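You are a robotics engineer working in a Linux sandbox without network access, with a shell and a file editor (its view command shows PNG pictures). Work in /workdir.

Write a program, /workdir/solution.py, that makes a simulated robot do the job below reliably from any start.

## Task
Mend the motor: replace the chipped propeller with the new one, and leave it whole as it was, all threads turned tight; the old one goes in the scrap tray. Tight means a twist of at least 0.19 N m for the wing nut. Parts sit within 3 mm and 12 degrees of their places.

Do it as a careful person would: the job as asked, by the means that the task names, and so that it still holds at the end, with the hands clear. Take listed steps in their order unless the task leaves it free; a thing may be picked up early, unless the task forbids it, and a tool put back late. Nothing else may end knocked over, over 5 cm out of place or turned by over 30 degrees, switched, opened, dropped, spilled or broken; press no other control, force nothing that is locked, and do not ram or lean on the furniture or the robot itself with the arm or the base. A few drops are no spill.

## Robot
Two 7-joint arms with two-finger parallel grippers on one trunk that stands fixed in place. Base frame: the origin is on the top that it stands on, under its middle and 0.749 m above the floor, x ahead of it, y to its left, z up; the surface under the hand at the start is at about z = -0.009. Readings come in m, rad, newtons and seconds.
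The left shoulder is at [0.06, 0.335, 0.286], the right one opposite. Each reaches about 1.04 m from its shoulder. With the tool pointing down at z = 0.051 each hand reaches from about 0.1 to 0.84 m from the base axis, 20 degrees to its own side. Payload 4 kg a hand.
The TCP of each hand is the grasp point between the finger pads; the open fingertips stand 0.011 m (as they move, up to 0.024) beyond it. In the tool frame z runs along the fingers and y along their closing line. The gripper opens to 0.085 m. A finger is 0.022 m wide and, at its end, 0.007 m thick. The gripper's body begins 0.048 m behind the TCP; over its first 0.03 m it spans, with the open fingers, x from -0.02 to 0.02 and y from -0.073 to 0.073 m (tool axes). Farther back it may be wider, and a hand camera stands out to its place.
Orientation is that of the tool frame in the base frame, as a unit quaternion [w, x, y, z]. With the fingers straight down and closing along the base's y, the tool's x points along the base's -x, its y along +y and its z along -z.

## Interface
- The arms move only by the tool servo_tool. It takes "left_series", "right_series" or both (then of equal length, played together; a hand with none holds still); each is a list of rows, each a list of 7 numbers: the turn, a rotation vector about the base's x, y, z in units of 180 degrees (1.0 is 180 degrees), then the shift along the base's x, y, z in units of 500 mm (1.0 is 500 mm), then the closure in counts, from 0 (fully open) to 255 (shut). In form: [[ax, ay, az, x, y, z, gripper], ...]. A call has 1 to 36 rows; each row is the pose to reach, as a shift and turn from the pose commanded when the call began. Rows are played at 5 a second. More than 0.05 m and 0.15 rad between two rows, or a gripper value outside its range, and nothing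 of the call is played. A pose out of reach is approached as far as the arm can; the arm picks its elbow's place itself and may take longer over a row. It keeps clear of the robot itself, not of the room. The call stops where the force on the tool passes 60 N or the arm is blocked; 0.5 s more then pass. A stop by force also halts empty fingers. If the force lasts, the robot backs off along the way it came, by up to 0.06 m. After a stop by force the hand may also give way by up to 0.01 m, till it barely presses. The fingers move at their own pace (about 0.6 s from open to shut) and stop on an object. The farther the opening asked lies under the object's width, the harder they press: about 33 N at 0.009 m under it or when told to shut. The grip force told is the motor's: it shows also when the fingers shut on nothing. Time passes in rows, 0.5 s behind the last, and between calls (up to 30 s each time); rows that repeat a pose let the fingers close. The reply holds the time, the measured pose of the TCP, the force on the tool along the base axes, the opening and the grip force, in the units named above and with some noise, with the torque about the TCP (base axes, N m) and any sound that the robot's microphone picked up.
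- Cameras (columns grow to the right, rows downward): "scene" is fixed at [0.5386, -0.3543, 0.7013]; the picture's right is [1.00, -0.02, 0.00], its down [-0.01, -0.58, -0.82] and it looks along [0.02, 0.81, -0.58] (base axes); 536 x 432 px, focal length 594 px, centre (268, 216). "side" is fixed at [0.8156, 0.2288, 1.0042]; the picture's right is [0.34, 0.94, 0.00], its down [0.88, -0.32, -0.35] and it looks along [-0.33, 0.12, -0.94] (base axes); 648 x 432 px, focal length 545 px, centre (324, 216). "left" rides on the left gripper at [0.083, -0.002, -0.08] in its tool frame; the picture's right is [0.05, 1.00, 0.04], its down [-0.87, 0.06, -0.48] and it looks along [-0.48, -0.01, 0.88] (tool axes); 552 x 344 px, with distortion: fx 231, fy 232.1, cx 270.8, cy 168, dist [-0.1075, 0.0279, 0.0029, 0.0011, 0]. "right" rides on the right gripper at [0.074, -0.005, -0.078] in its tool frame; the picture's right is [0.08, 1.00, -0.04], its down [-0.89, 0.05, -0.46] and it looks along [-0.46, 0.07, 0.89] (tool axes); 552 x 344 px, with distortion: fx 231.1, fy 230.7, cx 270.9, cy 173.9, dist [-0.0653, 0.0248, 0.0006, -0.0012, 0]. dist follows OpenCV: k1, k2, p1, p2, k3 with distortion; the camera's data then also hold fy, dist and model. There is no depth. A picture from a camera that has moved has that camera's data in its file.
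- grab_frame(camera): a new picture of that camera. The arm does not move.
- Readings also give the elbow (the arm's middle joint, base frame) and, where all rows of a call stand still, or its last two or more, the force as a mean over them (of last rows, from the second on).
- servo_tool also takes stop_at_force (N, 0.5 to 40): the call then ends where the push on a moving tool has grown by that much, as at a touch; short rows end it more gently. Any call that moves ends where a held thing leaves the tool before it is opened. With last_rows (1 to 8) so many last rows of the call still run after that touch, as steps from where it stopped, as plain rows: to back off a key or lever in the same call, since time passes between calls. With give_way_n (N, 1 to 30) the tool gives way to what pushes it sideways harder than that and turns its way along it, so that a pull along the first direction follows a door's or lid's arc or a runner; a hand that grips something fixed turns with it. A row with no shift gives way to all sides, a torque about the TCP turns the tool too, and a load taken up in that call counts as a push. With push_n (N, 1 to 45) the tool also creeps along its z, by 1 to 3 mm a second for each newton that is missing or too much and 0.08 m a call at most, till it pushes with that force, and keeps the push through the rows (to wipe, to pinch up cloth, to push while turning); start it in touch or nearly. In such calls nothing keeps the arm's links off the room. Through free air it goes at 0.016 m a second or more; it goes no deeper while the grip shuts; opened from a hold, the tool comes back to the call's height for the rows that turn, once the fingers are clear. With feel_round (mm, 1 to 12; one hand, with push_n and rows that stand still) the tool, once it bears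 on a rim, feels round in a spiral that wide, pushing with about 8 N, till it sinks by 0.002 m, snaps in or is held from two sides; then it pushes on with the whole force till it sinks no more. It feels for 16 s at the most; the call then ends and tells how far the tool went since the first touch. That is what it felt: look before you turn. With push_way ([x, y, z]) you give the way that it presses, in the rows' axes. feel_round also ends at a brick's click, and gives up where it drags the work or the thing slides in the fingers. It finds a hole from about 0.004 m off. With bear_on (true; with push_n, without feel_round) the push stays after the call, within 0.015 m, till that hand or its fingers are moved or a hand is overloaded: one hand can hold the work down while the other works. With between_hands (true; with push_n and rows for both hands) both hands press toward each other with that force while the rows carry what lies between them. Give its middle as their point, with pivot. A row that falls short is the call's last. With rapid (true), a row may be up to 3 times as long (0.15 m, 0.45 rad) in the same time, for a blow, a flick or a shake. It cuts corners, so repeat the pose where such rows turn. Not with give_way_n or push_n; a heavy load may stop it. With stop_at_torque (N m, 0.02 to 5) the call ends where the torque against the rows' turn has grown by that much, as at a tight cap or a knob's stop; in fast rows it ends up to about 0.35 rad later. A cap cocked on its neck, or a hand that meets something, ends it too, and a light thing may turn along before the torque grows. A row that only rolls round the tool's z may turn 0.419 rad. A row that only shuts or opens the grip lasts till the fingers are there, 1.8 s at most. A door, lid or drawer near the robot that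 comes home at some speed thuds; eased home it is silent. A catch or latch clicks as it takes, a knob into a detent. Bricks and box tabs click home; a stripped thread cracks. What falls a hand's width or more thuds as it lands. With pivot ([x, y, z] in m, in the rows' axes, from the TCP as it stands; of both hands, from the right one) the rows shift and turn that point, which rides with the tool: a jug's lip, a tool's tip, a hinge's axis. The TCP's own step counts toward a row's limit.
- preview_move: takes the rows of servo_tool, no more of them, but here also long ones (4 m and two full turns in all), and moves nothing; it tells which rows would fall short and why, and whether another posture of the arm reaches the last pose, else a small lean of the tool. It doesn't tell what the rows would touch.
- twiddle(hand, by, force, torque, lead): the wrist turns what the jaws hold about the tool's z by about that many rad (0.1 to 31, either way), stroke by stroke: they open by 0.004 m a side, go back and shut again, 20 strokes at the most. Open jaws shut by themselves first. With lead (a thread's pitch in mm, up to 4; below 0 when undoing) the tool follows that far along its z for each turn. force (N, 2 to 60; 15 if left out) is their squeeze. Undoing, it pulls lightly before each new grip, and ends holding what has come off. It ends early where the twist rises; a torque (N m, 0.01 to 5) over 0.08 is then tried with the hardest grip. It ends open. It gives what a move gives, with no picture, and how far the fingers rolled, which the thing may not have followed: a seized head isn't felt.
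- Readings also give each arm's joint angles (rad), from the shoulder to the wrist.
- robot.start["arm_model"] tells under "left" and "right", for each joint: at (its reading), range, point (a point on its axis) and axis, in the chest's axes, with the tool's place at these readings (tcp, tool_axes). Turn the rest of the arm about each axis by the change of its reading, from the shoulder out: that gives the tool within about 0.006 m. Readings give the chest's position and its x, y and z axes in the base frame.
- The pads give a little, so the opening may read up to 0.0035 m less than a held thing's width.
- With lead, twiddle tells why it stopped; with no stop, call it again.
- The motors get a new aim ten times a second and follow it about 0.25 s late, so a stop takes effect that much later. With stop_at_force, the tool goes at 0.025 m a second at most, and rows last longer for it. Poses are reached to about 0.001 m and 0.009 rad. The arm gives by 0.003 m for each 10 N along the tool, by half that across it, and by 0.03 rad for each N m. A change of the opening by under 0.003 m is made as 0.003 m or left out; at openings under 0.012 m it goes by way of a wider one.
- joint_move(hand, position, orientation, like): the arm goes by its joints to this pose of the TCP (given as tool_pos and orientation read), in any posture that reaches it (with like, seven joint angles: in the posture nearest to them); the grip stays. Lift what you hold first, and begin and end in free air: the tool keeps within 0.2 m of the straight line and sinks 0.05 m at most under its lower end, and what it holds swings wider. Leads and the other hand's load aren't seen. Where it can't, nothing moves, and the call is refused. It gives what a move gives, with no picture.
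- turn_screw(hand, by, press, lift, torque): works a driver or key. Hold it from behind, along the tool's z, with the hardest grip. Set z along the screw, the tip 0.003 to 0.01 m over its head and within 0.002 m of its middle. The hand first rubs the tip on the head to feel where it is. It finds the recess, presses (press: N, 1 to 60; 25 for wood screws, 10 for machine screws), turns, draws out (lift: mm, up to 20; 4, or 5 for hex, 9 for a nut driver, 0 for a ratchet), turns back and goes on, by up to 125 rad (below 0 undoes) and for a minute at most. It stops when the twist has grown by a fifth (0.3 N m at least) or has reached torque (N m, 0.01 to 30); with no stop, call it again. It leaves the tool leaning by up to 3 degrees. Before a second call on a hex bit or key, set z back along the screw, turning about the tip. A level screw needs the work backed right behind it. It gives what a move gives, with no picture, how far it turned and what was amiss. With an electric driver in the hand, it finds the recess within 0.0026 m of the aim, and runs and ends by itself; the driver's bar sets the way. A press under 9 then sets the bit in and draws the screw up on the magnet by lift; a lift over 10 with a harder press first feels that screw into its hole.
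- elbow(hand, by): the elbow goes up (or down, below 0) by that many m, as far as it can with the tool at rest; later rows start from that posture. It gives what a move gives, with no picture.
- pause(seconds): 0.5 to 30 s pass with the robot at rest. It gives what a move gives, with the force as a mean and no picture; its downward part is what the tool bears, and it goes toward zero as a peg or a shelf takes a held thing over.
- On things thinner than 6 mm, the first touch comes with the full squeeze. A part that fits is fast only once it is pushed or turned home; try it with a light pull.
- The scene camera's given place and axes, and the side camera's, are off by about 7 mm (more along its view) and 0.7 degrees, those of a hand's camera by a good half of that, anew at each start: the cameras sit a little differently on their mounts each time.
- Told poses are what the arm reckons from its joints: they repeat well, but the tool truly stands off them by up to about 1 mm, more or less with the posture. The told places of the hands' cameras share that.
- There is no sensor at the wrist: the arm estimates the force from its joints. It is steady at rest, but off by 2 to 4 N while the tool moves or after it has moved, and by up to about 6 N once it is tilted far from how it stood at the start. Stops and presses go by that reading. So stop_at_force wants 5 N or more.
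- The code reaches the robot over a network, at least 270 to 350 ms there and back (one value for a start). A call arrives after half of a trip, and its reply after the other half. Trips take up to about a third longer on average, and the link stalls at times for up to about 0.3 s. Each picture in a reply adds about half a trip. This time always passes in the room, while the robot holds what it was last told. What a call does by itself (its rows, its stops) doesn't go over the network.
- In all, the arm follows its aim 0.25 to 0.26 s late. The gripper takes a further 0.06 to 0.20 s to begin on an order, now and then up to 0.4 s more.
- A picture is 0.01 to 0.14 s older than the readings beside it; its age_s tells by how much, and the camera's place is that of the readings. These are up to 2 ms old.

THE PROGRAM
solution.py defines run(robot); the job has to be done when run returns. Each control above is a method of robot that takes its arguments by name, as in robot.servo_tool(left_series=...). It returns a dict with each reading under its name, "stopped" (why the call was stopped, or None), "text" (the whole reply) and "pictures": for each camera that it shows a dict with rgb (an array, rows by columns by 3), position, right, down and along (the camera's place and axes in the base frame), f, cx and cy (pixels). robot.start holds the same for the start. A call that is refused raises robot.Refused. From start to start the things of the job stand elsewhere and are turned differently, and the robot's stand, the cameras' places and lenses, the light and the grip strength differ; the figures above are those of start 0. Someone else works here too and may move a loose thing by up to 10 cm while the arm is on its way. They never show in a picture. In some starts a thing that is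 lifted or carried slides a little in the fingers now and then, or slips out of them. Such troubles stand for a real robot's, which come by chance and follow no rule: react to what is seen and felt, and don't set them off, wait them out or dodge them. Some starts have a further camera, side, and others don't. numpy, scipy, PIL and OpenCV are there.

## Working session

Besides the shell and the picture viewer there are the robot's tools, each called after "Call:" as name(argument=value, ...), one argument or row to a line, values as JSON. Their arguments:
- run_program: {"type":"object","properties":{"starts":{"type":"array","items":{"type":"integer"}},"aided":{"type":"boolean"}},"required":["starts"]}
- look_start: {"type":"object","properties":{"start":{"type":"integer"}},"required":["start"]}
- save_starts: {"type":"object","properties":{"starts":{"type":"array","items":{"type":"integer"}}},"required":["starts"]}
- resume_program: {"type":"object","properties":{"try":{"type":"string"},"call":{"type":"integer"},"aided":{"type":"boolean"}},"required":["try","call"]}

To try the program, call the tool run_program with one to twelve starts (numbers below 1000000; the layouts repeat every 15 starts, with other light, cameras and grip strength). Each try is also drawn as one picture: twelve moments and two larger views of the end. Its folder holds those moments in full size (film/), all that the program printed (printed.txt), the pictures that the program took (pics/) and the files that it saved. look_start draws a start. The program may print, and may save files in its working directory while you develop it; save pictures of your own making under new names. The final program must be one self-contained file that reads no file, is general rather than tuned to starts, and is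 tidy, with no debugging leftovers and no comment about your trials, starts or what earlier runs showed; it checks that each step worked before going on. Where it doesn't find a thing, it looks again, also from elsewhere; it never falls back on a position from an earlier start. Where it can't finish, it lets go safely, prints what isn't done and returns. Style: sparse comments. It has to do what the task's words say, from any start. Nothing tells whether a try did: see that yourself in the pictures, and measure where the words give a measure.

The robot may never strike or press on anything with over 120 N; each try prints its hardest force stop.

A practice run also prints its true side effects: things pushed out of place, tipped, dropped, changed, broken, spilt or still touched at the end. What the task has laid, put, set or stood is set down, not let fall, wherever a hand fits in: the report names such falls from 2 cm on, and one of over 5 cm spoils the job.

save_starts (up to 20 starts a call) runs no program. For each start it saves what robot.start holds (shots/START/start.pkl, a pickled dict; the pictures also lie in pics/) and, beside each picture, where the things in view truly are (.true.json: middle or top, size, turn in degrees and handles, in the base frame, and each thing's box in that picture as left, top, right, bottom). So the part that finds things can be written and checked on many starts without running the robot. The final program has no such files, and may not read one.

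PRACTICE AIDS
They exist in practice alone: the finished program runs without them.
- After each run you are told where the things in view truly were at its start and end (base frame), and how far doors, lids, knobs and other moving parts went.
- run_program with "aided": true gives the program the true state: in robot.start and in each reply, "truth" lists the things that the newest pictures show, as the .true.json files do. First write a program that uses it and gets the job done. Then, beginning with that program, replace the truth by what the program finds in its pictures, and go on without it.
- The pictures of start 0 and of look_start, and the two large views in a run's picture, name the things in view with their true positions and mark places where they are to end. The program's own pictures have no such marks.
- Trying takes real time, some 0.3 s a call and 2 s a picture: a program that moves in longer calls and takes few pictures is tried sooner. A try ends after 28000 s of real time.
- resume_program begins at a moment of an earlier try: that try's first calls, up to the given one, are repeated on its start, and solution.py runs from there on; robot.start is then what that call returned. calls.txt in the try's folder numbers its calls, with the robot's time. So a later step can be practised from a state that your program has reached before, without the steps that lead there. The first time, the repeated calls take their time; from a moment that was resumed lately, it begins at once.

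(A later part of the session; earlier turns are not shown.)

```bash
cd /workdir && sed -n 520,1000p solution.py
```

```text
    @property
    def tips(self):
        """The height of the fingertips' lowest corner."""
        return self.p[2] + tip_length(self.opening) * self.R[2, 2] - tip_droop(self.R, self.opening)

    def room(self, p, R):
        """How far a pose lies inside the arm's reach, with the elbow up."""
        upper, fore = self.links
        wrist = p - self.hand * R[:, 2] - self.shoulder
        stretch = np.linalg.norm(wrist)
        sag = np.arccos(np.clip((fore ** 2 + stretch ** 2 - upper ** 2) / (2 * fore * stretch), -1, 1))
        slope = np.arcsin(wrist[2] / stretch) - sag
        bend = np.arccos(np.clip(R[:, 2] @ at(np.cos(slope) * heading(bearing(wrist)), np.sin(slope)), -1, 1))
        return min(stretch - self.nearest, upper + fore - 0.01 - stretch, 0.1 * (self.most_bend - bend))

    def slant(self, p):
        """The least tipping of an upright hand that brings p within reach."""
        axis = np.cross(UP, heading(bearing(p - self.shoulder)))
        tips = [turn(angle * axis) for angle in np.arange(0, 0.12, 0.005)]
        return next((tip for tip in tips if self.room(p, tip @ DOWN) > 0.004), tips[0])

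    def mid_yaw(self, p):
        """The yaw at which the last joint is in the middle of its range."""
        return bearing(p - self.shoulder) + PI

    def roll(self, p, yaw):
        return wrap(yaw - self.mid_yaw(p))

    def roll_now(self):
        last_joint = self.read("joint angles")[6] * self.sense
        return last_joint + wrap(self.roll(self.aim[0], split(self.aim[1])[0]) - last_joint)

    def play(self, poses, **options):
        """Play (position, orientation[, opening]) rows; returns why they were stopped."""
        for first in range(0, len(poses), 36):
            rows, (p0, R0) = [], self.aim
            for p, R, *width in poses[first:first + 36]:
                self.width = width[0] if width else self.width
                closure = np.clip(round(255 * (1 - self.width / 0.085)), 0, 255)
                rows.append([float(v) for v in (*turn_vector(R @ R0.T) / PI, *(p - p0) / 0.5, closure)])
            self.reply = self.robot.servo_tool(**{f"{self.side}_series": rows}, **options)
            stopped = self.reply["stopped"] or "out of reach" * ("out of reach" in self.reply["text"])
            if "row's line" in stopped:
                way = (p - p0) / np.linalg.norm(p - p0)
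                self.aim = p0 + way * np.dot(self.p - p0, way), R if np.allclose(R, R0, atol=0.005) else self.R
            elif stopped or "push_n" in options:
                self.aim = self.p, self.R
            else:
                self.aim = p, R
            if stopped:
                return stopped
        return None

    def move(self, p, R=None, width=None, speed=0.2, rest=1, **options):
        """Go straight to a pose, rolling the way that the last joint allows."""
        p0, R0 = self.aim
        R = R0 if R is None else R
        (yaw0, lean0), (yaw1, lean1) = split(R0), split(R)
        roll = self.roll_now() - wrap(self.mid_yaw(p) - self.mid_yaw(p0))
        yaw = wrap(yaw1 - yaw0)
        if abs(roll + yaw) > PI + 0.2:
            yaw = wrap(roll + yaw) - roll
        angle = abs(yaw) + np.linalg.norm(lean1 - lean0)
        count = int(np.ceil(max(np.linalg.norm(p - p0) / (0.2 * speed), angle / 0.14, 1)))
        parts = list(np.arange(1, count + 1) / count)
        if speed > 0.05:
            parts = [0.3 / count] + parts[:-1] + [1 - 0.3 / count, 1.0]
        self.width = self.width if width is None else width
        return self.play([(p0 + s * (p - p0), turn(lean0 + s * (lean1 - lean0)) @ tool(yaw0 + s * yaw))
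                          for s in parts + [1.0] * rest], **options)

    def spin(self, p, R):
        """Roll briskly about the tool's own axis into a pose close by."""
        roll = self.roll_now()
        angle = self.roll(p, split(R)[0]) - roll
        count = int(np.ceil(abs(angle) / 0.38))
        self.play([(p, R @ rz(angle * left)) for left in np.linspace(1, 0, count + 1)] + [(p, R)])

    def settle(self, p, R, within=0.0005):
        """Go to a pose close by, and take up what the commanded pose has drifted."""
        for _ in range(3):
            if np.linalg.norm(p - self.p) < within and np.linalg.norm(turn_vector(R @ self.R.T)) < 0.04:
                break
            self.aim = 0.2 * self.aim[0] + 0.8 * self.p, self.aim[1]
            self.move(p, R, speed=0.025)

    def hang_over(self, place):
        """Go high over a place by the joints, so that the elbow ends straight up."""
        p, roll = at(place, 0.42), np.clip(self.roll_now(), -2.1, 2.1)
        R = tool(self.mid_yaw(p) + roll)
        like = np.array([self.sense * bearing(p - self.shoulder), 0.2, 0, 1.4, 0, 1.5, self.sense * roll])
        self.move(at(self.p, max(self.p[2], p[2])))
        with suppress(self.robot.Refused):
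            self.reply = self.robot.joint_move(hand=self.side, position=p.tolist(), like=like.tolist(),
                                               orientation=np.roll(Rotation.from_matrix(R).as_quat(), 1).tolist())
            self.aim = (self.p, self.R) if self.reply["stopped"] else (p, R)
        self.move(p, R)

    def step_aside(self):
        self.hang_over(self.shoulder + [0.3, 0, 0])

    def unwind(self):
        """Bring the joints back to their usual posture if the hand leans far, or wrist or elbow have strayed."""
        outward = heading(bearing(self.p - self.shoulder))
        aside = np.cross(outward, self.read("elbow") - self.shoulder)[2]
        if self.R[2, 2] > -0.85 or self.read("joint angles")[5] < 0 or abs(aside) > 0.22:
            self.hang_over(self.shoulder + 0.4 * outward)

    def jaws(self, width):
        self.play([(*self.aim, width)])


class Part:
    """A loose part: its width in the fingers, its middle's depth beyond the TCP, the hand's yaws on it."""

    def __init__(self, name, shape, width, depth, sides, seat):
        self.name, self.shape, self.width, self.depth, self.sides = name, shape, width, depth, np.radians(sides)
        self.half, self.radius = shape.height / 2, np.hypot(*shape.points.T[:2]).max()
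        self.seat = seat + self.half
        self.pose, self.stays = None, False

    @property
    def on_side(self):
        least, most = (1.1, 2.0) if self.shape is PROPELLER else (0.6, 2.9)
        return least < tilt_of(self.pose) < most

    @property
    def levelled(self):
        """Its pose as the fingers will make it: they roll a part on its side until it is level."""
        p, R, _ = self.pose
        return Pose(p, R @ rz(bearing(R[2]) - PI / 2) if self.on_side else R)

    def stand(self, R):
        """How high its middle is over what it rests on."""
        return -np.min(self.shape.points @ R[2])

    def settled(self, pose):
        """The pose that it rocks into when it is let go leaning on an edge."""
        p, R, _ = pose
        flat = Pose(at(p - 1.2 * self.half * R[:, 2], p[2] - self.stand(R) + self.half), swing(R[:, 2], UP) @ R)
        return flat if tilt_of(pose) < 1 else pose

    def across(self, R):
        """Its width between the fingers when it is turned by R in the tool frame."""
        x, y, _ = R @ self.shape.points.T
        return np.ptp(y[np.abs(x) < 0.015])

    def fits_in(self, grip):
        """Whether it can be put on the shaft in a grip; a propeller may need turning over first."""
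        askew = np.arccos(np.clip(abs(grip.R[2, 2]) if self.shape is PROPELLER else -grip.R[2, 2], -1, 1))
        firm = grip.p[2] < self.depth + 0.004 and self.across(grip.R) > self.width - 0.005
        return firm and askew < (0.04 if self.shape is NUT else 0.5)


CARRY = 0.182
ALL_ROUND = np.arange(12) * PI / 6
EITHER_WAY = [rz(yaw) @ face for yaw in (0, PI) for face in turns_of(1, [0, PI])]
SIDES_ON_SIDE = [turn(way * PI / 2 * np.eye(3)[axis]) for axis in (0, 2) for way in (-1, 1)]
BY_BLADE = turn([PI / 2 + 0.27, 0, 0]) @ turn([0, -PI / 2, 0])
# The room that knuckles, wrist and camera sweep on the way in, in the tool frame, and points round it all.
HAND = np.array([box((-0.02, 0.02), (-0.07, 0.07), (-0.2, -0.045)),
                 box((-0.042, 0.042), (-0.047, 0.047), (-0.33, -0.08)),
                 box((0.055, 0.105), (-0.024, 0.024), (-0.2, -0.068))])
SWEPT = box((-0.045, 0.105), (-0.05, 0.05), (-0.06, -0.13, -0.2, -0.27, -0.35))
# Points on the motor, with the blades along x: its leg, clamp, board, fin, body, blades and shaft.
LEG = box((-0.011, 0.011), (0.06, 0.075), (0.048,))
MOTOR = np.vstack([LEG, box(np.linspace(-0.04, 0.04, 7), (0.087, 0.113), (0.035, 0.065)),
                   box((-0.062, 0.062), np.linspace(-0.061, 0.125, 20), (0.009,)),
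                   box(np.linspace(-0.052, 0.052, 11), (-0.061, 0.125), (0.009,)),
                   box((0,), np.linspace(-0.085, -0.045, 5), (0.025, 0.04, 0.057)),
                   ring(0.036, 0.03, 20), ring(0.036, 0.06, 20),
                   box(np.linspace(-0.095, 0.095, 14), (-0.02, 0.02), (0.09,)), [SHAFT_END * UP]])
TRAY_RIM = np.vstack([box((-0.063, 0.063), np.linspace(-0.123, 0.123, 26), (0.019,)),
                      box(np.linspace(-0.053, 0.053, 11), (-0.123, 0.123), (0.019,))])


def hand_pose(pose, grip):
    """The TCP's pose for a part's pose; grip is the part's pose in the tool frame."""
    R = pose.R @ grip.R.T
    return pose.p - R @ grip.p, R


def gap(boxes, points):
    """The least distance from some points to some boxes."""
    return np.maximum(boxes[:, :1] - points, points - boxes[:, -1:]).max(2).min()


def finger_gap(width, points):
    """The least distance from some points in the tool frame to the fingers at an opening."""
    half, tip = width / 2, tip_length(width)
    return gap(np.array([[(-0.011, half, -0.045), (0.011, half + 0.007, tip)],
                         [(-0.015, half + 0.004, -0.045), (0.015, half + 0.026, tip - 0.022)]]),
               np.column_stack([np.abs(points[:, :2]), points[:, 2]]))


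def grip_on(pose, p, R):
    return Pose((pose.p - p) @ R, R.T @ pose.R)


class Job:
    def __init__(self, robot):
        self.robot = robot
        self.arms = [Arm(robot, side) for side in ("left", "right")]
        self.arm, self.helper = self.arms
        self.fix = np.zeros(6)
        self.nut = Part("wing nut", NUT, 0.044, 0.017, [0, 90, 180, 270], NUT_SEAT)
        self.washer = Part("washer", WASHER, 0.028, 0.0215, np.arange(0, 360, 30), WASHER_SEAT)
        self.old = Part("chipped propeller", PROPELLER, 0.052, 0.011, [-15, 15, 165, 195], PROPELLER_SEAT)
        self.new = Part("new propeller", PROPELLER, 0.052, 0.011, [-15, 15, 165, 195], PROPELLER_SEAT)
        self.held = self.grip = self.girth = self.tray = None
        self.grid, self.clutter = np.zeros((1, 1, 3)), np.zeros((1, 1))

    # Seeing

    def look(self):
        arm = self.arm
        reply = self.robot.grab_frame(camera=arm.side)
        return View(reply["pictures"][arm.side], self.fix, finger_boxes(arm.p, arm.R, arm.opening))

    def look_past(self):
        """A picture in which whatever the hand holds is masked."""
        view = self.look()
        if self.held:
            held, shape = self.held_pose(), self.held.shape
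            view.fingers += [held.p + 1.1 * shape.points[piece] @ held.R.T for piece in shape.pieces]
        return view

    def look_from(self, p, roll):
        self.arm.move(p, tool(self.arm.mid_yaw(p) + roll), rest=2)
        self.check_hold()
        return self.look_past()

    def choose_arm(self, p):
        """Work with the arm that is nearer to p, and take the other out of its way."""
        self.arm, self.helper = sorted(self.arms, key=lambda arm: span(arm.shoulder, p))
        self.helper.step_aside()
        self.arm.hang_over(p)

    def likely_places(self):
        hands = {arm.side: finger_boxes(arm.p, arm.R, arm.opening) for arm in self.arms}
        yield from motor_places([View(picture, fingers=hands.get(camera, ()))
                                 for camera, picture in self.robot.start["pictures"].items()])[:3]
        for angle in (0.6, 1.1, 0.1, -0.6, -1.1):
            p = at(0.58 * heading(angle), 0.4)
            self.choose_arm(p)
            yield from motor_places([self.look_from(p, roll) for roll in (-PI / 2, PI / 2)])[:2]

    def find_motor(self):
        """Pictures of the motor from all round, with the rough poses of its nut and propeller."""
        for near in self.likely_places():
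            if min(span(arm.shoulder, near) for arm in self.arms) > 0.68:
                continue
            self.choose_arm(near)
            way = 1 if self.arm.roll_now() > 0 else -1
            views = [self.look_from(at(near, 0.315), way * roll) for roll in (2.1, 0, -2.1)]
            found = next(filter(None, (motor_in(view, near) for view in views)), None)
            if found:
                p = found[0].p
                outward = heading(bearing(p - self.arm.shoulder))
                for roll, aside in ((-PI / 2, 0.05), (-PI / 2, 0), (0, 0), (PI / 2, 0), (PI / 2, 0.05)):
                    views.append(self.look_from(p + aside * outward + (0.052 + 0.6 * aside) * UP, way * roll))
                return (views, *found)
        raise Failed("the motor is nowhere in sight")

    def survey(self):
        views, nut, old = self.find_motor()
        arm = self.arm
        fix, nut = calibrate(views, nut, 0.01)

        # The fingertips on the wings give the height, which the pictures leave open.
        arm.move(nut.p + 0.05 * UP, tool(self.wing_yaw(nut, PI / 4)), width=0.028)
        arm.move(nut.p + 0.016 * UP, speed=0.008, rest=0, stop_at_force=6)
        rise = arm.p[2] - tip_length(arm.opening) - self.nut.half - nut.p[2]
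        if not arm.reply["stopped"] or rise > 0.02:
            raise Failed("the wing nut is not where it was seen")
        arm.move(arm.p + 0.02 * UP)
        self.fix, nut = calibrate(views, Pose(nut.p + rise * UP, nut.R), 1e-4,
                                  fix + np.r_[views[0].axes[2] * rise, 0, 0, 0])
        self.nut.pose = nut
        self.old.pose = old = fit(PROPELLER, views, Pose(nut.p - 0.0375 * UP, old.R), ON_SHAFT)
        self.bench = old.p[2] - self.old.seat
        self.shaft = at(nut.p, self.bench)
        self.motor = Pose(self.shaft, min((old.R, old.R @ rz(PI)), key=lambda R: sum(
            view.sample(view.project(self.shaft + LEG @ R.T)).sum() for view in views[:3])))
        self.washer.pose = self.shaft_goals(self.washer)[0]
        self.slant = arm.slant(self.shaft + (self.nut.seat + self.nut.depth) * UP)

        self.tray = self.tray_in(views[:3]) or self.search(self.tray_in, self.shaft, "scrap tray")
        self.new.pose = self.part_in(self.new, views[:3])
        if not self.new.pose:
            self.find(self.new)
        self.map_bench(views[:3])

    def tray_in(self, views):
        """The scrap tray, if the pictures show it; once known, it is sought only near where it was."""
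        z, known = self.bench + 0.02, self.tray
        turns = [known.R @ rz(angle) for angle in np.linspace(-0.7, 0.7, 21)] if known else turns_of(45)
        peaks = [peak for view in views for peak in outline_peaks(TRAY, view, at(view.eye, z), 0.42, 0.004, turns, 2)]
        guesses = [Pose(at(peak.p, z - 0.009), peak.R) for peak in peaks]
        if known:
            guesses = [known] + [guess for guess in guesses if span(guess.p, known.p) < 0.12]
        tray = best_fit(TRAY, views, guesses, LEVEL)
        return tray if tray.score > (0.2 if known else 0.38) else None

    def part_in(self, part, views):
        """The pose of a part, lying about in any way or back on the shaft, if the pictures show it."""
        z = self.bench + part.half + 0.003
        other = {self.old: self.new, self.new: self.old}.get(part)
        guesses = [Pose(view.on_level(view.project(guess.p), z + up), guess.R)
                   for view in views for guess in sightings(part.shape, view, z) for up in (0, 0.014)]
        guesses = [guess for guess in guesses if not other or span(guess.p, other.pose.p) > 0.04]
        poses = [self.at_rest(part, best_fit(part.shape, views, group, LOOSE))
                 for group in ([g for g in guesses if is_flat(g)], [g for g in guesses if not is_flat(g)])]
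        if part.pose and span(part.pose.p, self.shaft) < 0.02:
            poses.append(self.on_shaft(part, views, turns_of(20), part.seat + np.array([0, 0.008])))
        return max((pose for pose in poses if pose.score > self.proof_needed(part, pose)),
                   key=lambda pose: pose.score - self.proof_needed(part, pose), default=None)

    def proof_needed(self, part, pose):
        """The score that a sighting must have; much else looks like a washer, above all like one on its rim."""
        clutter = self.clutter[self.cells(pose.p)]
        proof = 0.45 if part.shape is PROPELLER and abs(pose.R[2, 2]) > 0.5 else 0.55
        if part is self.washer and not is_flat(pose):
            proof = 0.63 + 20 * abs(self.aloft(part, pose)) + clutter
        return proof + 0.1 * (clutter > 0.03)

    def ground(self, p):
        """The height of what is under a place: the bench, the tray's floor or the motor's board."""
        on_board = footprint(p - 0.032 * self.motor.R[:, 1], self.motor, 0.062, 0.093)
        return self.bench + 0.0035 * footprint(p, self.tray, 0.06, 0.12) + 0.012 * on_board

    def aloft(self, part, pose):
        return pose.p[2] - part.stand(pose.R) - self.ground(pose.p)

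    def at_rest(self, part, pose):
        """Take a pose that is all but flat as flat, and one that is all but on the ground as on it."""
        p, R, score = pose
        if part.radius * np.hypot(*R[:2, 2]) < 0.0035:
            pose = Pose(p, swing(R[:, 2], np.sign(R[2, 2]) * UP) @ R, score)
        aloft = self.aloft(part, pose)
        resting = aloft < 0.005 if is_flat(pose) else abs(aloft) < 0.004 and part.shape is not PROPELLER
        return Pose(p - resting * aloft * UP, pose.R, score)

    def search(self, finder, near, name):
        """Look all round from over a place and from beside it, until the finder has something."""
        arm = self.arm
        for p in at(near, self.bench) + np.vstack([0.22 * UP, 0.33 * UP, ring(0.2, 0.33, 4)]):
            if arm.room(p, DOWN) > 0.01 and not self.overhang(p + ring(0.06, 0, 8)):
                arm.move(at(arm.p, max(arm.p[2], p[2])))
                way = 1 if arm.roll_now() > 0 else -1
                found = finder([self.look_from(p, way * roll) for roll in (2.1, 0, -2.1)])
                if found:
                    arm.move(at(found.p, p[2]))
                    return found
        raise Failed(f"the {name} is nowhere in sight")

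    def find(self, part):
        self.rise()
        self.arm.jaws(0.085)
        near = part.pose.p if part.pose else self.shaft
        part.pose = self.search(lambda views: self.part_in(part, views), near, part.name)
        part.stays = np.linalg.norm(part.pose.p - near) < 0.004

    def map_bench(self, views):
        """Note for each cell round the motor how far it lies inside the bare bench, and among unknown things."""
        plans = [view.plan(self.shaft, 0.45, CELL) for view in views]
        self.grid = grid = plans[0][2]
        sample = footprint(grid, self.new.pose, 0.12, 0.08)
        bare, blocked = np.zeros_like(sample), np.zeros_like(sample)
        for image, valid, _ in sorted(plans, key=lambda plan: -np.sum(plan[1] & sample)):
            if np.sum(valid & sample) > 50:
                cells = bare_bench(image, valid & sample)
                bare, blocked = bare | valid & cells, blocked | valid & ~cells
                sample = bare & ~blocked
        free = ndimage.binary_opening(bare & ~blocked & ~footprint(grid, self.tray, 0.07, 0.13), iterations=2)
        labels, _ = ndimage.label(free)
        away = np.linalg.norm(grid - self.shaft, axis=2)
        free &= np.isin(labels, labels[(away < 0.11) | footprint(grid, self.new.pose, 0.08, 0.06)])
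        known = (away < 0.15) | footprint(grid, self.tray, 0.1, 0.16) | footprint(grid, self.new.pose, 0.13, 0.06)
        self.free, self.clutter = depth_in(free), depth_in(~(free | known))

    def cells(self, points):
        cells = np.round((points - self.grid[0, 0])[..., :2] / CELL).astype(int)
        return tuple(np.clip(cells, 0, len(self.grid) - 1).T)

    def overhang(self, points):
        """How far some points reach in among the unknown things, which may be tall."""
        heights = points[:, 2] - self.bench
        depths = self.clutter[self.cells(points)] + 0.015 - 0.35 * heights
        return np.max(depths[heights < 0.28], initial=0)

    def on_shaft(self, part, views, turns, heights):
        """The pose of a part that sits on the shaft at about one of some heights."""
        return best_fit(part.shape, views, [Pose(self.shaft + z * UP, R) for z in heights for R in turns], ON_SHAFT)

    # Gripping and carrying

    @property
    def obstacles(self):
        return np.vstack([self.shaft + MOTOR @ self.motor.R.T, at(self.tray.p, self.bench) + TRAY_RIM @ self.tray.R.T])

    def strain(self, p, R):
        """How awkward a pose of the hand is: for the joints, and for keeping off the things about."""
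        roll = abs(self.arm.roll(p, bearing(R[:, 1]) - PI / 2))
        lean = np.arccos(np.clip(-R[2, 2], -1, 1))
        clearance = min(gap(HAND, (self.obstacles - p) @ R), p[2] + np.min(HAND @ R[2]) - self.bench)
        overhang = self.overhang(p + SWEPT @ R.T)
        return (200 * max(0, 0.008 - self.arm.room(p, R)) + 0.05 * roll + 10 * max(0, roll - 2.5)
                + 0.5 * lean * (1 + lean) + 100 * max(0, 0.015 - clearance) + 5 * (clearance < 0)
                + 30 * (overhang + min(overhang, 0.04)))

    def hindrance(self, p, R, width):
        """How hard it is to bring the fingers, at an opening, into a pose."""
        return (600 * max(0, 0.004 - finger_gap(width, (self.obstacles - p) @ R))
                + 200 * max(0, 0.008 - self.arm.room(at(p - 0.11 * R[:, 2], self.bench + CARRY), R)))

    def easiest(self, goals, grip):
        """The cost of the goal that is easiest to reach and most upright, and that goal."""
        return min(((self.strain(*hand_pose(goal, grip)) + 1.3 * tilt_of(goal) ** 2, goal) for goal in goals),
                   key=lambda option: option[0], default=(0, None))

    def grip_option(self, part, R, blocked):
        """The cost and the grip for a hand turned by R; blocked tells on which lines the tips met things, how high."""
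        pose = part.levelled
        top = pose.p[2] + (0 if part.on_side else part.stand(-pose.R) - 0.0045)
        heights = [z for line, z in blocked if abs(R[:, 1] @ line) > 0.8]
        floor = max([self.bench, pose.p[2] - part.stand(pose.R)] + [z for z in heights if z < top])
        width = part.across(R.T @ pose.R)
        # Leaning fingers reach down to a flat washer with their lower corners only.
        aside = -0.008 * np.clip(2 * R[2, 0], -1, 1) if part is self.washer and not part.on_side else 0
        spare = pose.p[2] - aside * R[2, 0] - floor - 0.001 - tip_droop(R, width)
        least = 0.024 * (part.shape is PROPELLER) if part.on_side else part.depth
        depth = max(least, tip_length(width) + spare / R[2, 2])
        grip = Pose(np.array([aside, 0, depth]), R.T @ pose.R)
        p, _ = hand_pose(pose, grip)
        hindered = sum(2 if z > floor else 0.5 for z in heights) + self.hindrance(p, R, width + 0.012)
        unfit = 0.7 * (width < part.width - 0.005) + (not part.fits_in(grip))
        return self.strain(p, R) + 30 * grip.p[2] + hindered + unfit, grip

    def choose_grip(self, part, goals, blocked=()):
        """The way to hold a part that suits both where it is and where it goes."""
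        pose, sides = part.levelled, SIDES_ON_SIDE if part.on_side else map(rz, part.sides)
        leans = [lean for lean in np.radians(np.arange(-180, 180, 3))
                 if part.shape is not PROPELLER or abs(np.sin(lean)) < 0.46]
        turns = [pose.R @ side @ tool(0, lean) for side in sides for lean in leans]
        options = [self.grip_option(part, R, blocked)
                   for R in turns if R[2, 2] < -0.45 and part.across(R.T @ pose.R) < 0.07]
        _, grip = min(options, key=lambda option: option[0] + self.easiest(goals, option[1])[0], default=(0, None))
        if not grip or self.arm.room(*hand_pose(pose, grip)) < 0:
            raise Failed(f"the {part.name} lies out of reach")
        return grip

    def check_hold(self):
        arm = self.arm
        if self.held and (arm.opening < self.girth - 0.008 or "left the tool" in (arm.reply["stopped"] or "")):
            self.held.pose = self.held_pose()
            self.let_go()
            raise Lost

    def held_pose(self):
        return Pose(self.arm.p + self.arm.R @ self.grip.p, self.arm.R @ self.grip.R)

    def go(self, p, R=None, **options):
        stopped = self.arm.move(p, R, **options)
        self.check_hold()
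        if self.arm.reply["stopped"] and "stop_at_force" not in options:
            raise Failed(f"the arm was stopped: {stopped}")
        return stopped

    def lower(self, p, R, force=7):
        """Go slowly down toward a pose; True if something was met on the way."""
        return bool(self.go(p, R, speed=0.012, rest=0, stop_at_force=force))

    def rise(self):
        p, top = self.arm.aim[0], self.bench + CARRY
        if p[2] < top - 0.005:
            self.go(at(p, top), speed=0.05 if span(p, self.shaft) < 0.02 else 0.12, rest=0)

    def go_over(self, p, R, width=None):
        """Go at carrying height; where the straight way passes too near the shoulder, by a wider one."""
        arm = self.arm
```

```bash
cd /workdir && sed -n 1000,1464p solution.py
```

```text
        arm = self.arm
        self.rise()
        if not self.held:
            arm.unwind()
        for _ in range(3):
            self.go(at(p, self.bench + CARRY), R, width=width, speed=0.15)
            if span(arm.p, p) < 0.01:
                return
            self.go(arm.p + 0.08 * heading(bearing(arm.p - arm.shoulder)), tool(split(arm.R)[0]))
        raise Failed("the arm cannot reach")

    def close_on(self, part, grip):
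        """Shut the fingers; they open again unless they stop at the part's width."""
        self.held, self.grip, self.girth, part.stays = part, grip, part.across(grip.R), False
        self.arm.jaws(0)
        if abs(self.arm.opening - self.girth) > 0.0035:
            self.let_go()
        return bool(self.held)

    def let_go(self):
        self.held = None
        self.arm.jaws(self.girth + 0.016)

    def regard(self):
        """See how the held part lies in the fingers now; most likely it has only slid down or turned."""
        self.check_hold()
        arm, shape, held, views = self.arm, self.held.shape, self.held_pose(), [self.look()]
        slid = best_fit(shape, views, [Pose(held.p - drop * UP, held.R @ rz(yaw))
                                       for drop in np.arange(5) * 0.0045 for yaw in (0, -0.13, 0.13)], SLID)
        tipped = best_fit(shape, views, [Pose(slid.p + x * arm.R[:, 0], turn(tip * arm.R[:, 1]) @ slid.R)
                                         for x in (-0.004, 0, 0.004) for tip in (-0.25, 0, 0.25)], IN_HAND, arm.R)
        seen = tipped if tipped.score > slid.score + 0.1 else slid
        if seen.score > 0.4:
            self.grip = grip_on(seen, arm.p, arm.R)

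    def is_mounted(self, part):
        return span(part.pose.p, self.shaft) < 0.004

    def still_there(self, part):
        """Look at a part again; False if it is not where it should be."""
        flat = is_flat(part.pose) and self.aloft(part, part.pose) < 0.001
        slack = ON_SHAFT if self.is_mounted(part) else LEVEL if flat else LEANING
        pose = self.at_rest(part, fit(part.shape, [self.look()], part.pose, slack))
        if pose.score < max(0.28, 0.58 * (part.pose.score or 0.6)):
            return False
        part.pose = pose
        return True

    def follow(self, part, grip, R):
        """The hand's pose on a part after another look; one that was missed but had stayed is taken as hidden."""
        was = part.pose
        if not self.still_there(part) and not part.stays:
            raise Lost
        if part is not self.washer:
            R = rz(turn_vector(part.pose.R @ was.R.T)[2]) @ R
        return part.pose.p - R @ grip.p, R

    def reach_for(self, part, grip, spare):
        """Bring the fingers round a part and ease them up to it; False if they meet something else."""
        arm, girth = self.arm, part.across(grip.R)
        p, R = hand_pose(part.levelled, grip)
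        self.go_over(p - 0.11 * R[:, 2], R, width=girth + spare)
        for back in (0.11, 0.055, 0) if R[2, 2] > -0.9 else (0.055, 0):
            p, R = self.follow(part, grip, R)
            stopped = arm.move(p - back * R[:, 2], R, speed=0.025, stop_at_force=10 if back else 8)
            if stopped and np.linalg.norm(arm.p - p) > 0.003:
                return False
        if not stopped:
            arm.settle(*self.follow(part, grip, R), 0.0007)
        arm.play([(*arm.aim, girth + slack) for slack in (0.007, 0.0035, 0)])
        if arm.opening > girth + 0.0035:
            arm.jaws(girth + spare)
            return False
        return True

    def drag_out(self, part):
        """Draw a part that is hemmed in away from the things about, with the shut fingertips on its top."""
        middle, obstacles = part.pose.p, self.obstacles
        top, walls = middle + part.stand(-part.pose.R) * UP, obstacles[obstacles[:, 2] > self.ground(middle)]
        way = max(ring(1, 0), key=lambda way: np.linalg.norm(middle + 0.02 * way - walls, axis=1).min())
        turns = [tool(yaw, lean) for yaw in np.arange(24) * PI / 12 for lean in np.linspace(-1, 0.6, 9)]
        p, R = min(((top - R @ [-0.009 * np.clip(5 * R[2, 0], -1, 1), 0, tip_length(0)], R) for R in turns),
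                   key=lambda pose: self.strain(*pose) + self.hindrance(*pose, 0.012))
        self.go_over(p - 0.11 * R[:, 2], R, width=0)
        legs = (self.go(p + 0.004 * UP - back * R[:, 2], R, speed=0.025, stop_at_force=8) for back in (0.11, 0))
        if not any(legs) and self.lower(p - 0.022 * UP, R):
            self.go(self.arm.p - 0.0015 * UP, R, speed=0.02)
            self.go(self.arm.aim[0] + 0.055 * way, R, speed=0.02, stop_at_force=12)
        self.go(self.arm.p - 0.095 * R[:, 2], speed=0.12, rest=0)
        self.find(part)

    def pick_up(self, part, goals):
        """Take a part from where it lies, trying other grips where one is blocked or the part sticks."""
        arm, blocked = self.arm, []
        for attempt in range(9):
            if len(blocked) == 2 + attempt // 3 and part.shape is not PROPELLER:
                self.drag_out(part)
                blocked = []
            if tilt_of(part.pose) > 0.6:
                goals = () if part.shape is PROPELLER else self.bench_goals(part)
            grip, tight = self.choose_grip(part, goals, blocked), blocked or span(part.pose.p, self.shaft) < 0.13
            try:
                reached = self.reach_for(part, grip, 0.012 if tight else 0.024)
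                blocked.append((arm.R[:, 1], self.bench - 0.01 if reached else arm.tips))
                if reached and self.close_on(part, grip):
                    if self.go(arm.p - 0.012 * arm.R[:, 2], speed=0.025, rest=0, stop_at_force=15):
                        self.let_go()
            finally:
                self.go(arm.p - 0.095 * arm.R[:, 2], speed=0.12, rest=0)
            if self.held:
                return
            self.find(part)
        raise Failed(f"the {part.name} could not be picked up")

    def turn_over(self, part):
        """Have the other hand take the held propeller by a blade, roll it over and give it back."""
        helper, middle = self.helper, at([0.42, 0], self.bench + 0.38)
        above = at(self.arm.p, middle[2])
        offered = rz(bearing(helper.shoulder - middle)) @ turn([0, -PI / 4, 0])
        _, pose = self.easiest([Pose(middle, offered @ R) for R in EITHER_WAY], self.grip)
        self.go(above)
        self.go(*hand_pose(pose, self.grip))
        self.regard()
        p, R = hand_pose(pose, self.grip)
        self.go(p, R, speed=0.025)
        pinch, clear = (middle + out * offered[:, 0] for out in (0.078, 0.15))
        try:
            helper.move(clear, offered @ BY_BLADE, width=0.04)
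            helper.move(pinch, speed=0.04)
            helper.jaws(0)
            if helper.opening < 0.001:
                raise Failed(f"the {part.name} could not be turned over")
            self.let_go()
            self.go(p - 0.06 * R[:, 2])
            helper.spin(pinch, offered @ BY_BLADE @ rz(PI))
            part.pose = pose = Pose(middle, pose.R @ turn([PI, 0, 0]))
            self.go(p, speed=0.025, stop_at_force=10)
            if not self.close_on(part, grip_on(pose, p, R)):
                raise Lost
        finally:
            helper.jaws(0.04)
            helper.move(clear)
            helper.step_aside()
        self.regard()
        self.go(above, tool(self.arm.mid_yaw(above)))

    def fetch(self, part, goals):
        """Take a part in a good grip; one that is tumbled or hemmed in is first set right on the open bench."""
        for _ in range(6):
            self.pick_up(part, goals)
            if part.fits_in(self.grip):
                return self.turn_over(part) if part is self.new and self.grip.R[2, 2] > 0 else None
            self.park(part)
        raise Failed(f"the {part.name} cannot be set the right way up")

    def work_round(self, p, R, push, radius, twist=0.0):
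        """Circle round the line through p with a light push along it, to free a part that catches on the shaft."""
        centre = at(p, self.arm.p[2] + push)
        angles = np.linspace(0, 2 * PI, 25 if twist else 9)
        self.arm.play([(centre + radius * heading(a), rz(twist * np.sin(a)) @ R) for a in angles] + [(centre, R)])
        self.check_hold()

    def draw_up(self, p, R):
        """Slide the held part up and off the shaft."""
        for attempt in range(8):
            if not self.go(at(p, self.bench + CARRY), R, speed=0.025, stop_at_force=8 + 4 * attempt):
                return
            self.work_round(p, R, 0.0025, 0.001 + 0.0002 * attempt)
        raise Failed(f"the {self.held.name} does not come off the shaft")

    def pull_off(self, part, goals):
        grip = self.choose_grip(part, goals)
        p, R = hand_pose(part.pose, grip)
        self.go_over(p, R, width=part.width + 0.022)
        self.go(p + 0.025 * UP, R, speed=0.08)
        self.arm.settle(p + 0.025 * UP, R, 0.001)
        self.go(p, R, speed=0.02, stop_at_force=8)
        if self.arm.p[2] > p[2] + 0.002 or not self.close_on(part, grip):
            raise Lost
        self.draw_up(p, R)

    def bears_at(self, goal, within):
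        """Whether the held part is down in a pose; where the hand stopped early, the part may have slid in it."""
        if self.held_pose().p[2] > goal.p[2] + within:
            self.regard()
        return self.held_pose().p[2] < goal.p[2] + within

    def set_down(self, goal, within):
        """Lower the held part into a pose until it bears; False if it does not bear close to it."""
        self.go(*hand_pose(Pose(goal.p + 0.035 * UP, goal.R), self.grip), speed=0.12)
        self.regard()
        p, R = hand_pose(goal, self.grip)
        self.go(p + 0.03 * UP, R, speed=0.05)
        if self.lower(p - 0.02 * UP, R) and self.bears_at(goal, within):
            self.let_go()
            if abs(R[2, 1]) > 0.5:
                self.go(self.arm.p - 0.05 * R[:, 2] - 0.015 * UP, speed=0.04)
        self.rise()
        return not self.held

    def bench_goals(self, part):
        """Poses for a part on the bare bench near the motor, within easy reach and clear of the other things."""
        def distance(p):
            return np.linalg.norm((self.grid - p)[..., :2], axis=2)

        clear = self.free
        for other in {self.nut, self.washer, self.old, self.new} - {part}:
            clear = np.minimum(clear, distance(other.pose.p) - max(other.radius, 0.03))
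        away, out = distance(self.shaft), distance(self.arm.shoulder)
        cost = np.where((away > 0.13) & (out > 0.28) & (out < 0.66) & (clear > max(part.radius, 0.025)),
                        away + 0.3 * np.abs(self.grid[..., 1]) - 5 * np.minimum(clear, 0.06), np.inf)
        if np.isinf(cost.min()):
            raise Failed("there is no free place on the bench")
        spot = self.grid[np.unravel_index(np.argmin(cost), cost.shape)]
        # On its side, its top has to point where the hand can lean to stand it up.
        best = sorted(ALL_ROUND, key=lambda way: self.strain(spot + 0.022 * UP, tool(way, 0.7)))[:3]
        tipping = 0.8 if part.shape is PROPELLER else 0.45
        turns = [rz(way) @ turn([0, tilt, 0]) @ rz(spin) for tilt, ways in ((PI / 2, best), (tipping, ALL_ROUND))
                 for way in ways for spin in (-PI / 2, PI / 2)]
        turns += [rz(yaw) @ face for yaw in ALL_ROUND for face in turns_of(1, [0, PI])]
        return [Pose(spot + part.stand(R) * UP, R) for R in turns]

    def looks_bare(self, spot):
        image, valid, _ = self.look_past().plan(spot, 0.025, CELL)
        valid = ndimage.binary_erosion(valid, iterations=2, border_value=1)
        return not valid.any() or np.mean(valid & ~bare_bench(image, valid)) < 0.1

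    def park(self, part):
        for _ in range(5):
            _, goal = self.easiest(self.bench_goals(part), self.grip)
            spot = at(goal.p, self.bench)
            self.go_over(*hand_pose(goal, self.grip))
            if self.looks_bare(spot) and self.set_down(goal, 0.01):
                part.pose = part.settled(goal)
                return
            self.free = np.minimum(self.free, np.linalg.norm(self.grid - spot, axis=2) - 0.03)
        raise Failed(f"the {part.name} could not be set down")

    # The steps of the job

    def transfer(self, part, put, goals=()):
        """Take a part and put it somewhere; look for it and begin again if it does not end there."""
        for _ in range(6):
            with suppress(Lost):
                if not self.is_mounted(part):
                    (self.pick_up if put == self.park else self.fetch)(part, goals)
                elif part is self.nut:
                    self.undo_nut()
                else:
                    self.pull_off(part, goals)
                put(part)
                if self.still_there(part):
                    return
            print(f"The {part.name} is not where it should be; looking for it.")
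            self.find(part)
        raise Failed(f"the {part.name} keeps getting away")

    def tray_goals(self):
        p = at(self.tray.p, self.ground(self.tray.p) + self.old.half)
        return [Pose(p, self.tray.R @ rz(PI / 2) @ R) for R in EITHER_WAY]

    def shaft_goals(self, part):
        yaws = yaw_of(self.motor) + (np.array([0, PI]) if part.shape is PROPELLER else ALL_ROUND)
        return [Pose(self.shaft + part.seat * UP, rz(yaw)) for yaw in yaws]

    def scrap(self, part):
        for _ in range(4):
            _, goal = self.easiest(self.tray_goals(), self.grip)
            self.go_over(*hand_pose(goal, self.grip))
            tray = fit(TRAY, [self.look_past()], self.tray, LEVEL)
            if tray.score > 0.18 and span(tray.p, self.tray.p) < 0.01 and self.set_down(goal, 0.005):
                part.pose = goal
                return
            self.tray = self.search(self.tray_in, self.tray.p, "scrap tray")
        raise Failed("the chipped propeller could not be set down in the tray")

    def onto_shaft(self, goal):
        """Bring the held part down over the shaft's end; returns the hand's pose for the goal, and if it is on."""
        arm, part = self.arm, self.held
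        self.go_over(*hand_pose(goal, self.grip))
        self.regard()
        p, R = hand_pose(goal, self.grip)
        end = p[2] + SHAFT_END + part.half - part.seat
        entered = end - (0.001 if part is self.nut else 0.0035)
        self.go(at(p, end + 0.008), R, speed=0.04)
        arm.settle(at(p, end + 0.008), R)
        self.lower(p - 0.006 * UP, R)
        if arm.p[2] > entered:
            self.work_round(p, R, -0.002, 0.0012)
            self.lower(p - 0.006 * UP, R)
        if arm.p[2] > entered:
            arm.play([arm.aim] * 3, push_n=10, feel_round=5, push_way=[0, 0, -1])
            p = at(arm.p, p[2]) if arm.p[2] < entered else p
            self.lower(p - 0.006 * UP, R)
        return p, R, arm.p[2] < entered

    def mount(self, part):
        """Slide the held part down to its seat; if it will not go, set it aside to be gripped afresh."""
        _, goal = self.easiest(self.shaft_goals(part), self.grip)
        p, R, entered = self.onto_shaft(goal)
        for attempt in range(6 * entered):
            low, held = self.bears_at(goal, 0.012), self.held_pose()
            if low:
                felt = held.p[2] - goal.p[2]
                seen = self.on_shaft(part, [self.look()], [rz(yaw_of(held))], [part.seat + felt / 2])
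                if seen.p[2] - goal.p[2] < (0.003 if felt < 0.002 else 0.002):
                    part.pose = goal
                    self.let_go()
                    return self.rise()
            on_pin = low and part is self.new
            self.work_round(p, R, -0.0025, 0.001 + 0.0002 * attempt, 0.08 * attempt * on_pin)
            self.lower(p - 0.006 * UP, R, 7 + 3 * attempt)
        self.draw_up(p, R)
        self.park(part)
        raise Lost

    def wing_yaw(self, nut, roll):
        """The hand's yaw for gripping the nut by its wing tips, as near to a roll of the wrist as may be."""
        wanted = self.arm.mid_yaw(nut.p) + roll
        return wanted + wrap(yaw_of(nut) + PI / 2 - wanted, PI)

    def grip_wings(self, roll):
        """Take the nut on the shaft by its wing tips."""
        nut, grip = self.nut, Pose(self.nut.depth * UP, tool(PI / 2).T)
        for _ in range(3):
            pose = Pose(at(self.shaft, nut.pose.p[2]), self.slant @ rz(self.wing_yaw(nut.pose, roll) - PI / 2))
            p, R = hand_pose(pose, grip)
            if np.linalg.norm(self.arm.p - p) > 0.006:
                self.go_over(p, R, width=nut.width + 0.018)
                self.go(p, R, speed=0.025, stop_at_force=8)
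            else:
                self.arm.spin(p, R)
            self.arm.settle(p, R, 0.001)
            if self.close_on(nut, grip):
                nut.pose = pose
                return
            self.rise()
            self.see_nut()
        raise Failed("the wing nut cannot be gripped")

    def see_nut(self):
        """Check on the nut on the shaft; returns how far it stands over its seat."""
        nut = self.nut
        for _ in range(2):
            seen = self.on_shaft(nut, [self.look()], rz(yaw_of(nut.pose)) @ turns_of(6), [nut.pose.p[2] - self.bench])
            if seen.score > 0.4:
                nut.pose = Pose((nut.pose.p + seen.p) / 2, seen.R)
                return nut.pose.p[2] - self.bench - nut.seat
            self.rise()
        raise Lost

    def turn_nut(self, angle, step, **options):
        """Turn the held nut about the shaft, following its thread; True if the turn was stopped."""
        p, R = self.nut.pose[:2]
        angles = np.linspace(0, angle, int(np.ceil(abs(angle) / step)) + 1)[1:]
        stopped = self.arm.play([hand_pose(Pose(p + PITCH * a / (2 * PI) * UP, R @ rz(a)), self.grip)
                                 for a in [*angles, angle]], **options)
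        if stopped:
            angle += wrap(yaw_of(self.held_pose()) - bearing((R @ rz(angle))[:, 0]) + angle / 2) - angle / 2
        self.nut.pose = Pose(p + PITCH * angle / (2 * PI) * UP, R @ rz(angle))
        return bool(stopped)

    def nut_is_fast(self):
        """Try the held nut with a light pull."""
        p, R = hand_pose(self.nut.pose, self.grip)
        z = self.arm.p[2]
        self.go(at(p, z + 0.0035), R, speed=0.01)
        if self.arm.p[2] > z + 0.0007:
            return False
        self.go(at(p, z), R, speed=0.04, rest=0)
        return True

    def undo_nut(self):
        height = self.nut.pose.p[2] - self.bench - self.nut.seat
        for _ in range(24):
            self.grip_wings(-1.0)
            self.turn_nut(PI / 2 - self.arm.roll_now(), 0.38)
            if height > 0.005 and not self.nut_is_fast():
                return self.draw_up(*self.arm.aim)
            self.let_go()
            height = self.see_nut()
        raise Failed("the wing nut does not come off")

    def start_nut(self, nut):
        """Set the held nut on the shaft, its wings along the blades, and turn it until the thread holds it."""
        yaw = self.wing_yaw(self.motor, 1.1)
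        for attempt in range(5):
            R = self.slant @ rz(bearing((tool(yaw) @ self.grip.R)[:, 0]))
            self.onto_shaft(Pose(self.shaft + nut.seat * UP, R))
            nut.pose = Pose(self.shaft if attempt % 2 == 0 else self.held_pose().p, R)
            stroke = -2.4 - self.arm.roll_now()
            for _ in range(2):
                nut.pose = Pose(at(nut.pose.p, self.held_pose().p[2] - 0.002), nut.pose.R)
                self.turn_nut(stroke / 2, 0.14, stop_at_torque=0.45)
            if self.nut_is_fast():
                nut.pose = Pose(at(self.shaft, self.held_pose().p[2]), nut.pose.R)
                return self.let_go()
            yaw = self.arm.mid_yaw(self.shaft) + 2.4
        raise Failed("the wing nut does not take the thread")

    def let_go_of_twist(self):
        """The twist that the hand had on the nut, from what is lost of it on letting go."""
        before = self.arm.read("moment")[2]
        self.let_go()
        return before - self.arm.read("moment")[2]

    def screw_on(self, nut):
        """Run the nut down by half turns, then tighten it in small steps until it no longer follows."""
        self.start_nut(nut)
        twist, height = 0.0, self.see_nut()
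        for _ in range(40):
            snug, before = twist > 0.16, yaw_of(nut.pose)
            step, torque = (0.1, 0.27) if height < 0.0025 else (0.38, 0.45)
            self.grip_wings(max(self.arm.roll_now(), -0.5) if snug else 1.0)
            if snug or self.turn_nut(-PI / 2 - self.arm.roll_now(), step, stop_at_torque=torque):
                self.turn_nut(-0.1, 0.035)
            twist, height = self.let_go_of_twist(), self.see_nut()
            if snug and twist > 0.33 and height < 0.0025 and wrap(before - yaw_of(nut.pose), PI) < 0.05:
                print(f"The wing nut stands against a twist of {twist:.2f} N m.")
                return self.rise()
        raise Failed("the wing nut does not get tight")

    def check_tray(self):
        self.go(at(self.old.pose.p, self.bench + 0.25))
        if not self.still_there(self.old):
            self.find(self.old)
            self.tray = self.search(self.tray_in, self.tray.p, "scrap tray")
        if not footprint(self.old.pose.p, self.tray, 0.035, 0.04):
            self.transfer(self.old, self.scrap, self.tray_goals())

    def withdraw(self):
        """Leave the work with an empty hand; what it holds is set down, or left on the shaft if it sticks there."""
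        arm = self.arm
        with suppress(Failed, self.robot.Refused):
            if self.held and not self.go(at(arm.p, self.bench + CARRY), speed=0.025, stop_at_force=10):
                self.park(self.held)
        with suppress(self.robot.Refused):
            if self.held:
                arm.move(at(arm.p, self.bench), speed=0.02, stop_at_force=7)
                self.let_go()
            arm.move(at(arm.p, max(arm.p[2], 0.3)), speed=0.05)

    def steps(self):
        nut, washer, old, new = self.nut, self.washer, self.old, self.new
        return [("find the motor", self.survey),
                ("take off the wing nut", lambda: self.transfer(nut, self.park)),
                ("take off the washer", lambda: self.transfer(washer, self.park)),
                ("scrap the chipped propeller", lambda: self.transfer(old, self.scrap, self.tray_goals())),
                ("fit the new propeller", lambda: self.transfer(new, self.mount, self.shaft_goals(new))),
                ("fit the washer", lambda: self.transfer(washer, self.mount, self.shaft_goals(washer))),
                ("screw the wing nut tight", lambda: self.transfer(nut, self.screw_on)),
                ("check the scrap tray", self.check_tray)]


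def run(robot):
    job = Job(robot)
    steps = job.steps()
    try:
        while steps:
            steps[0][1]()
            steps.pop(0)
        print("The propeller is replaced and the wing nut is tight.")
    except Exception as error:
        print(f"Stopped: {error}. Not done: {', '.join(name for name, _ in steps)}.")
    job.withdraw()
```

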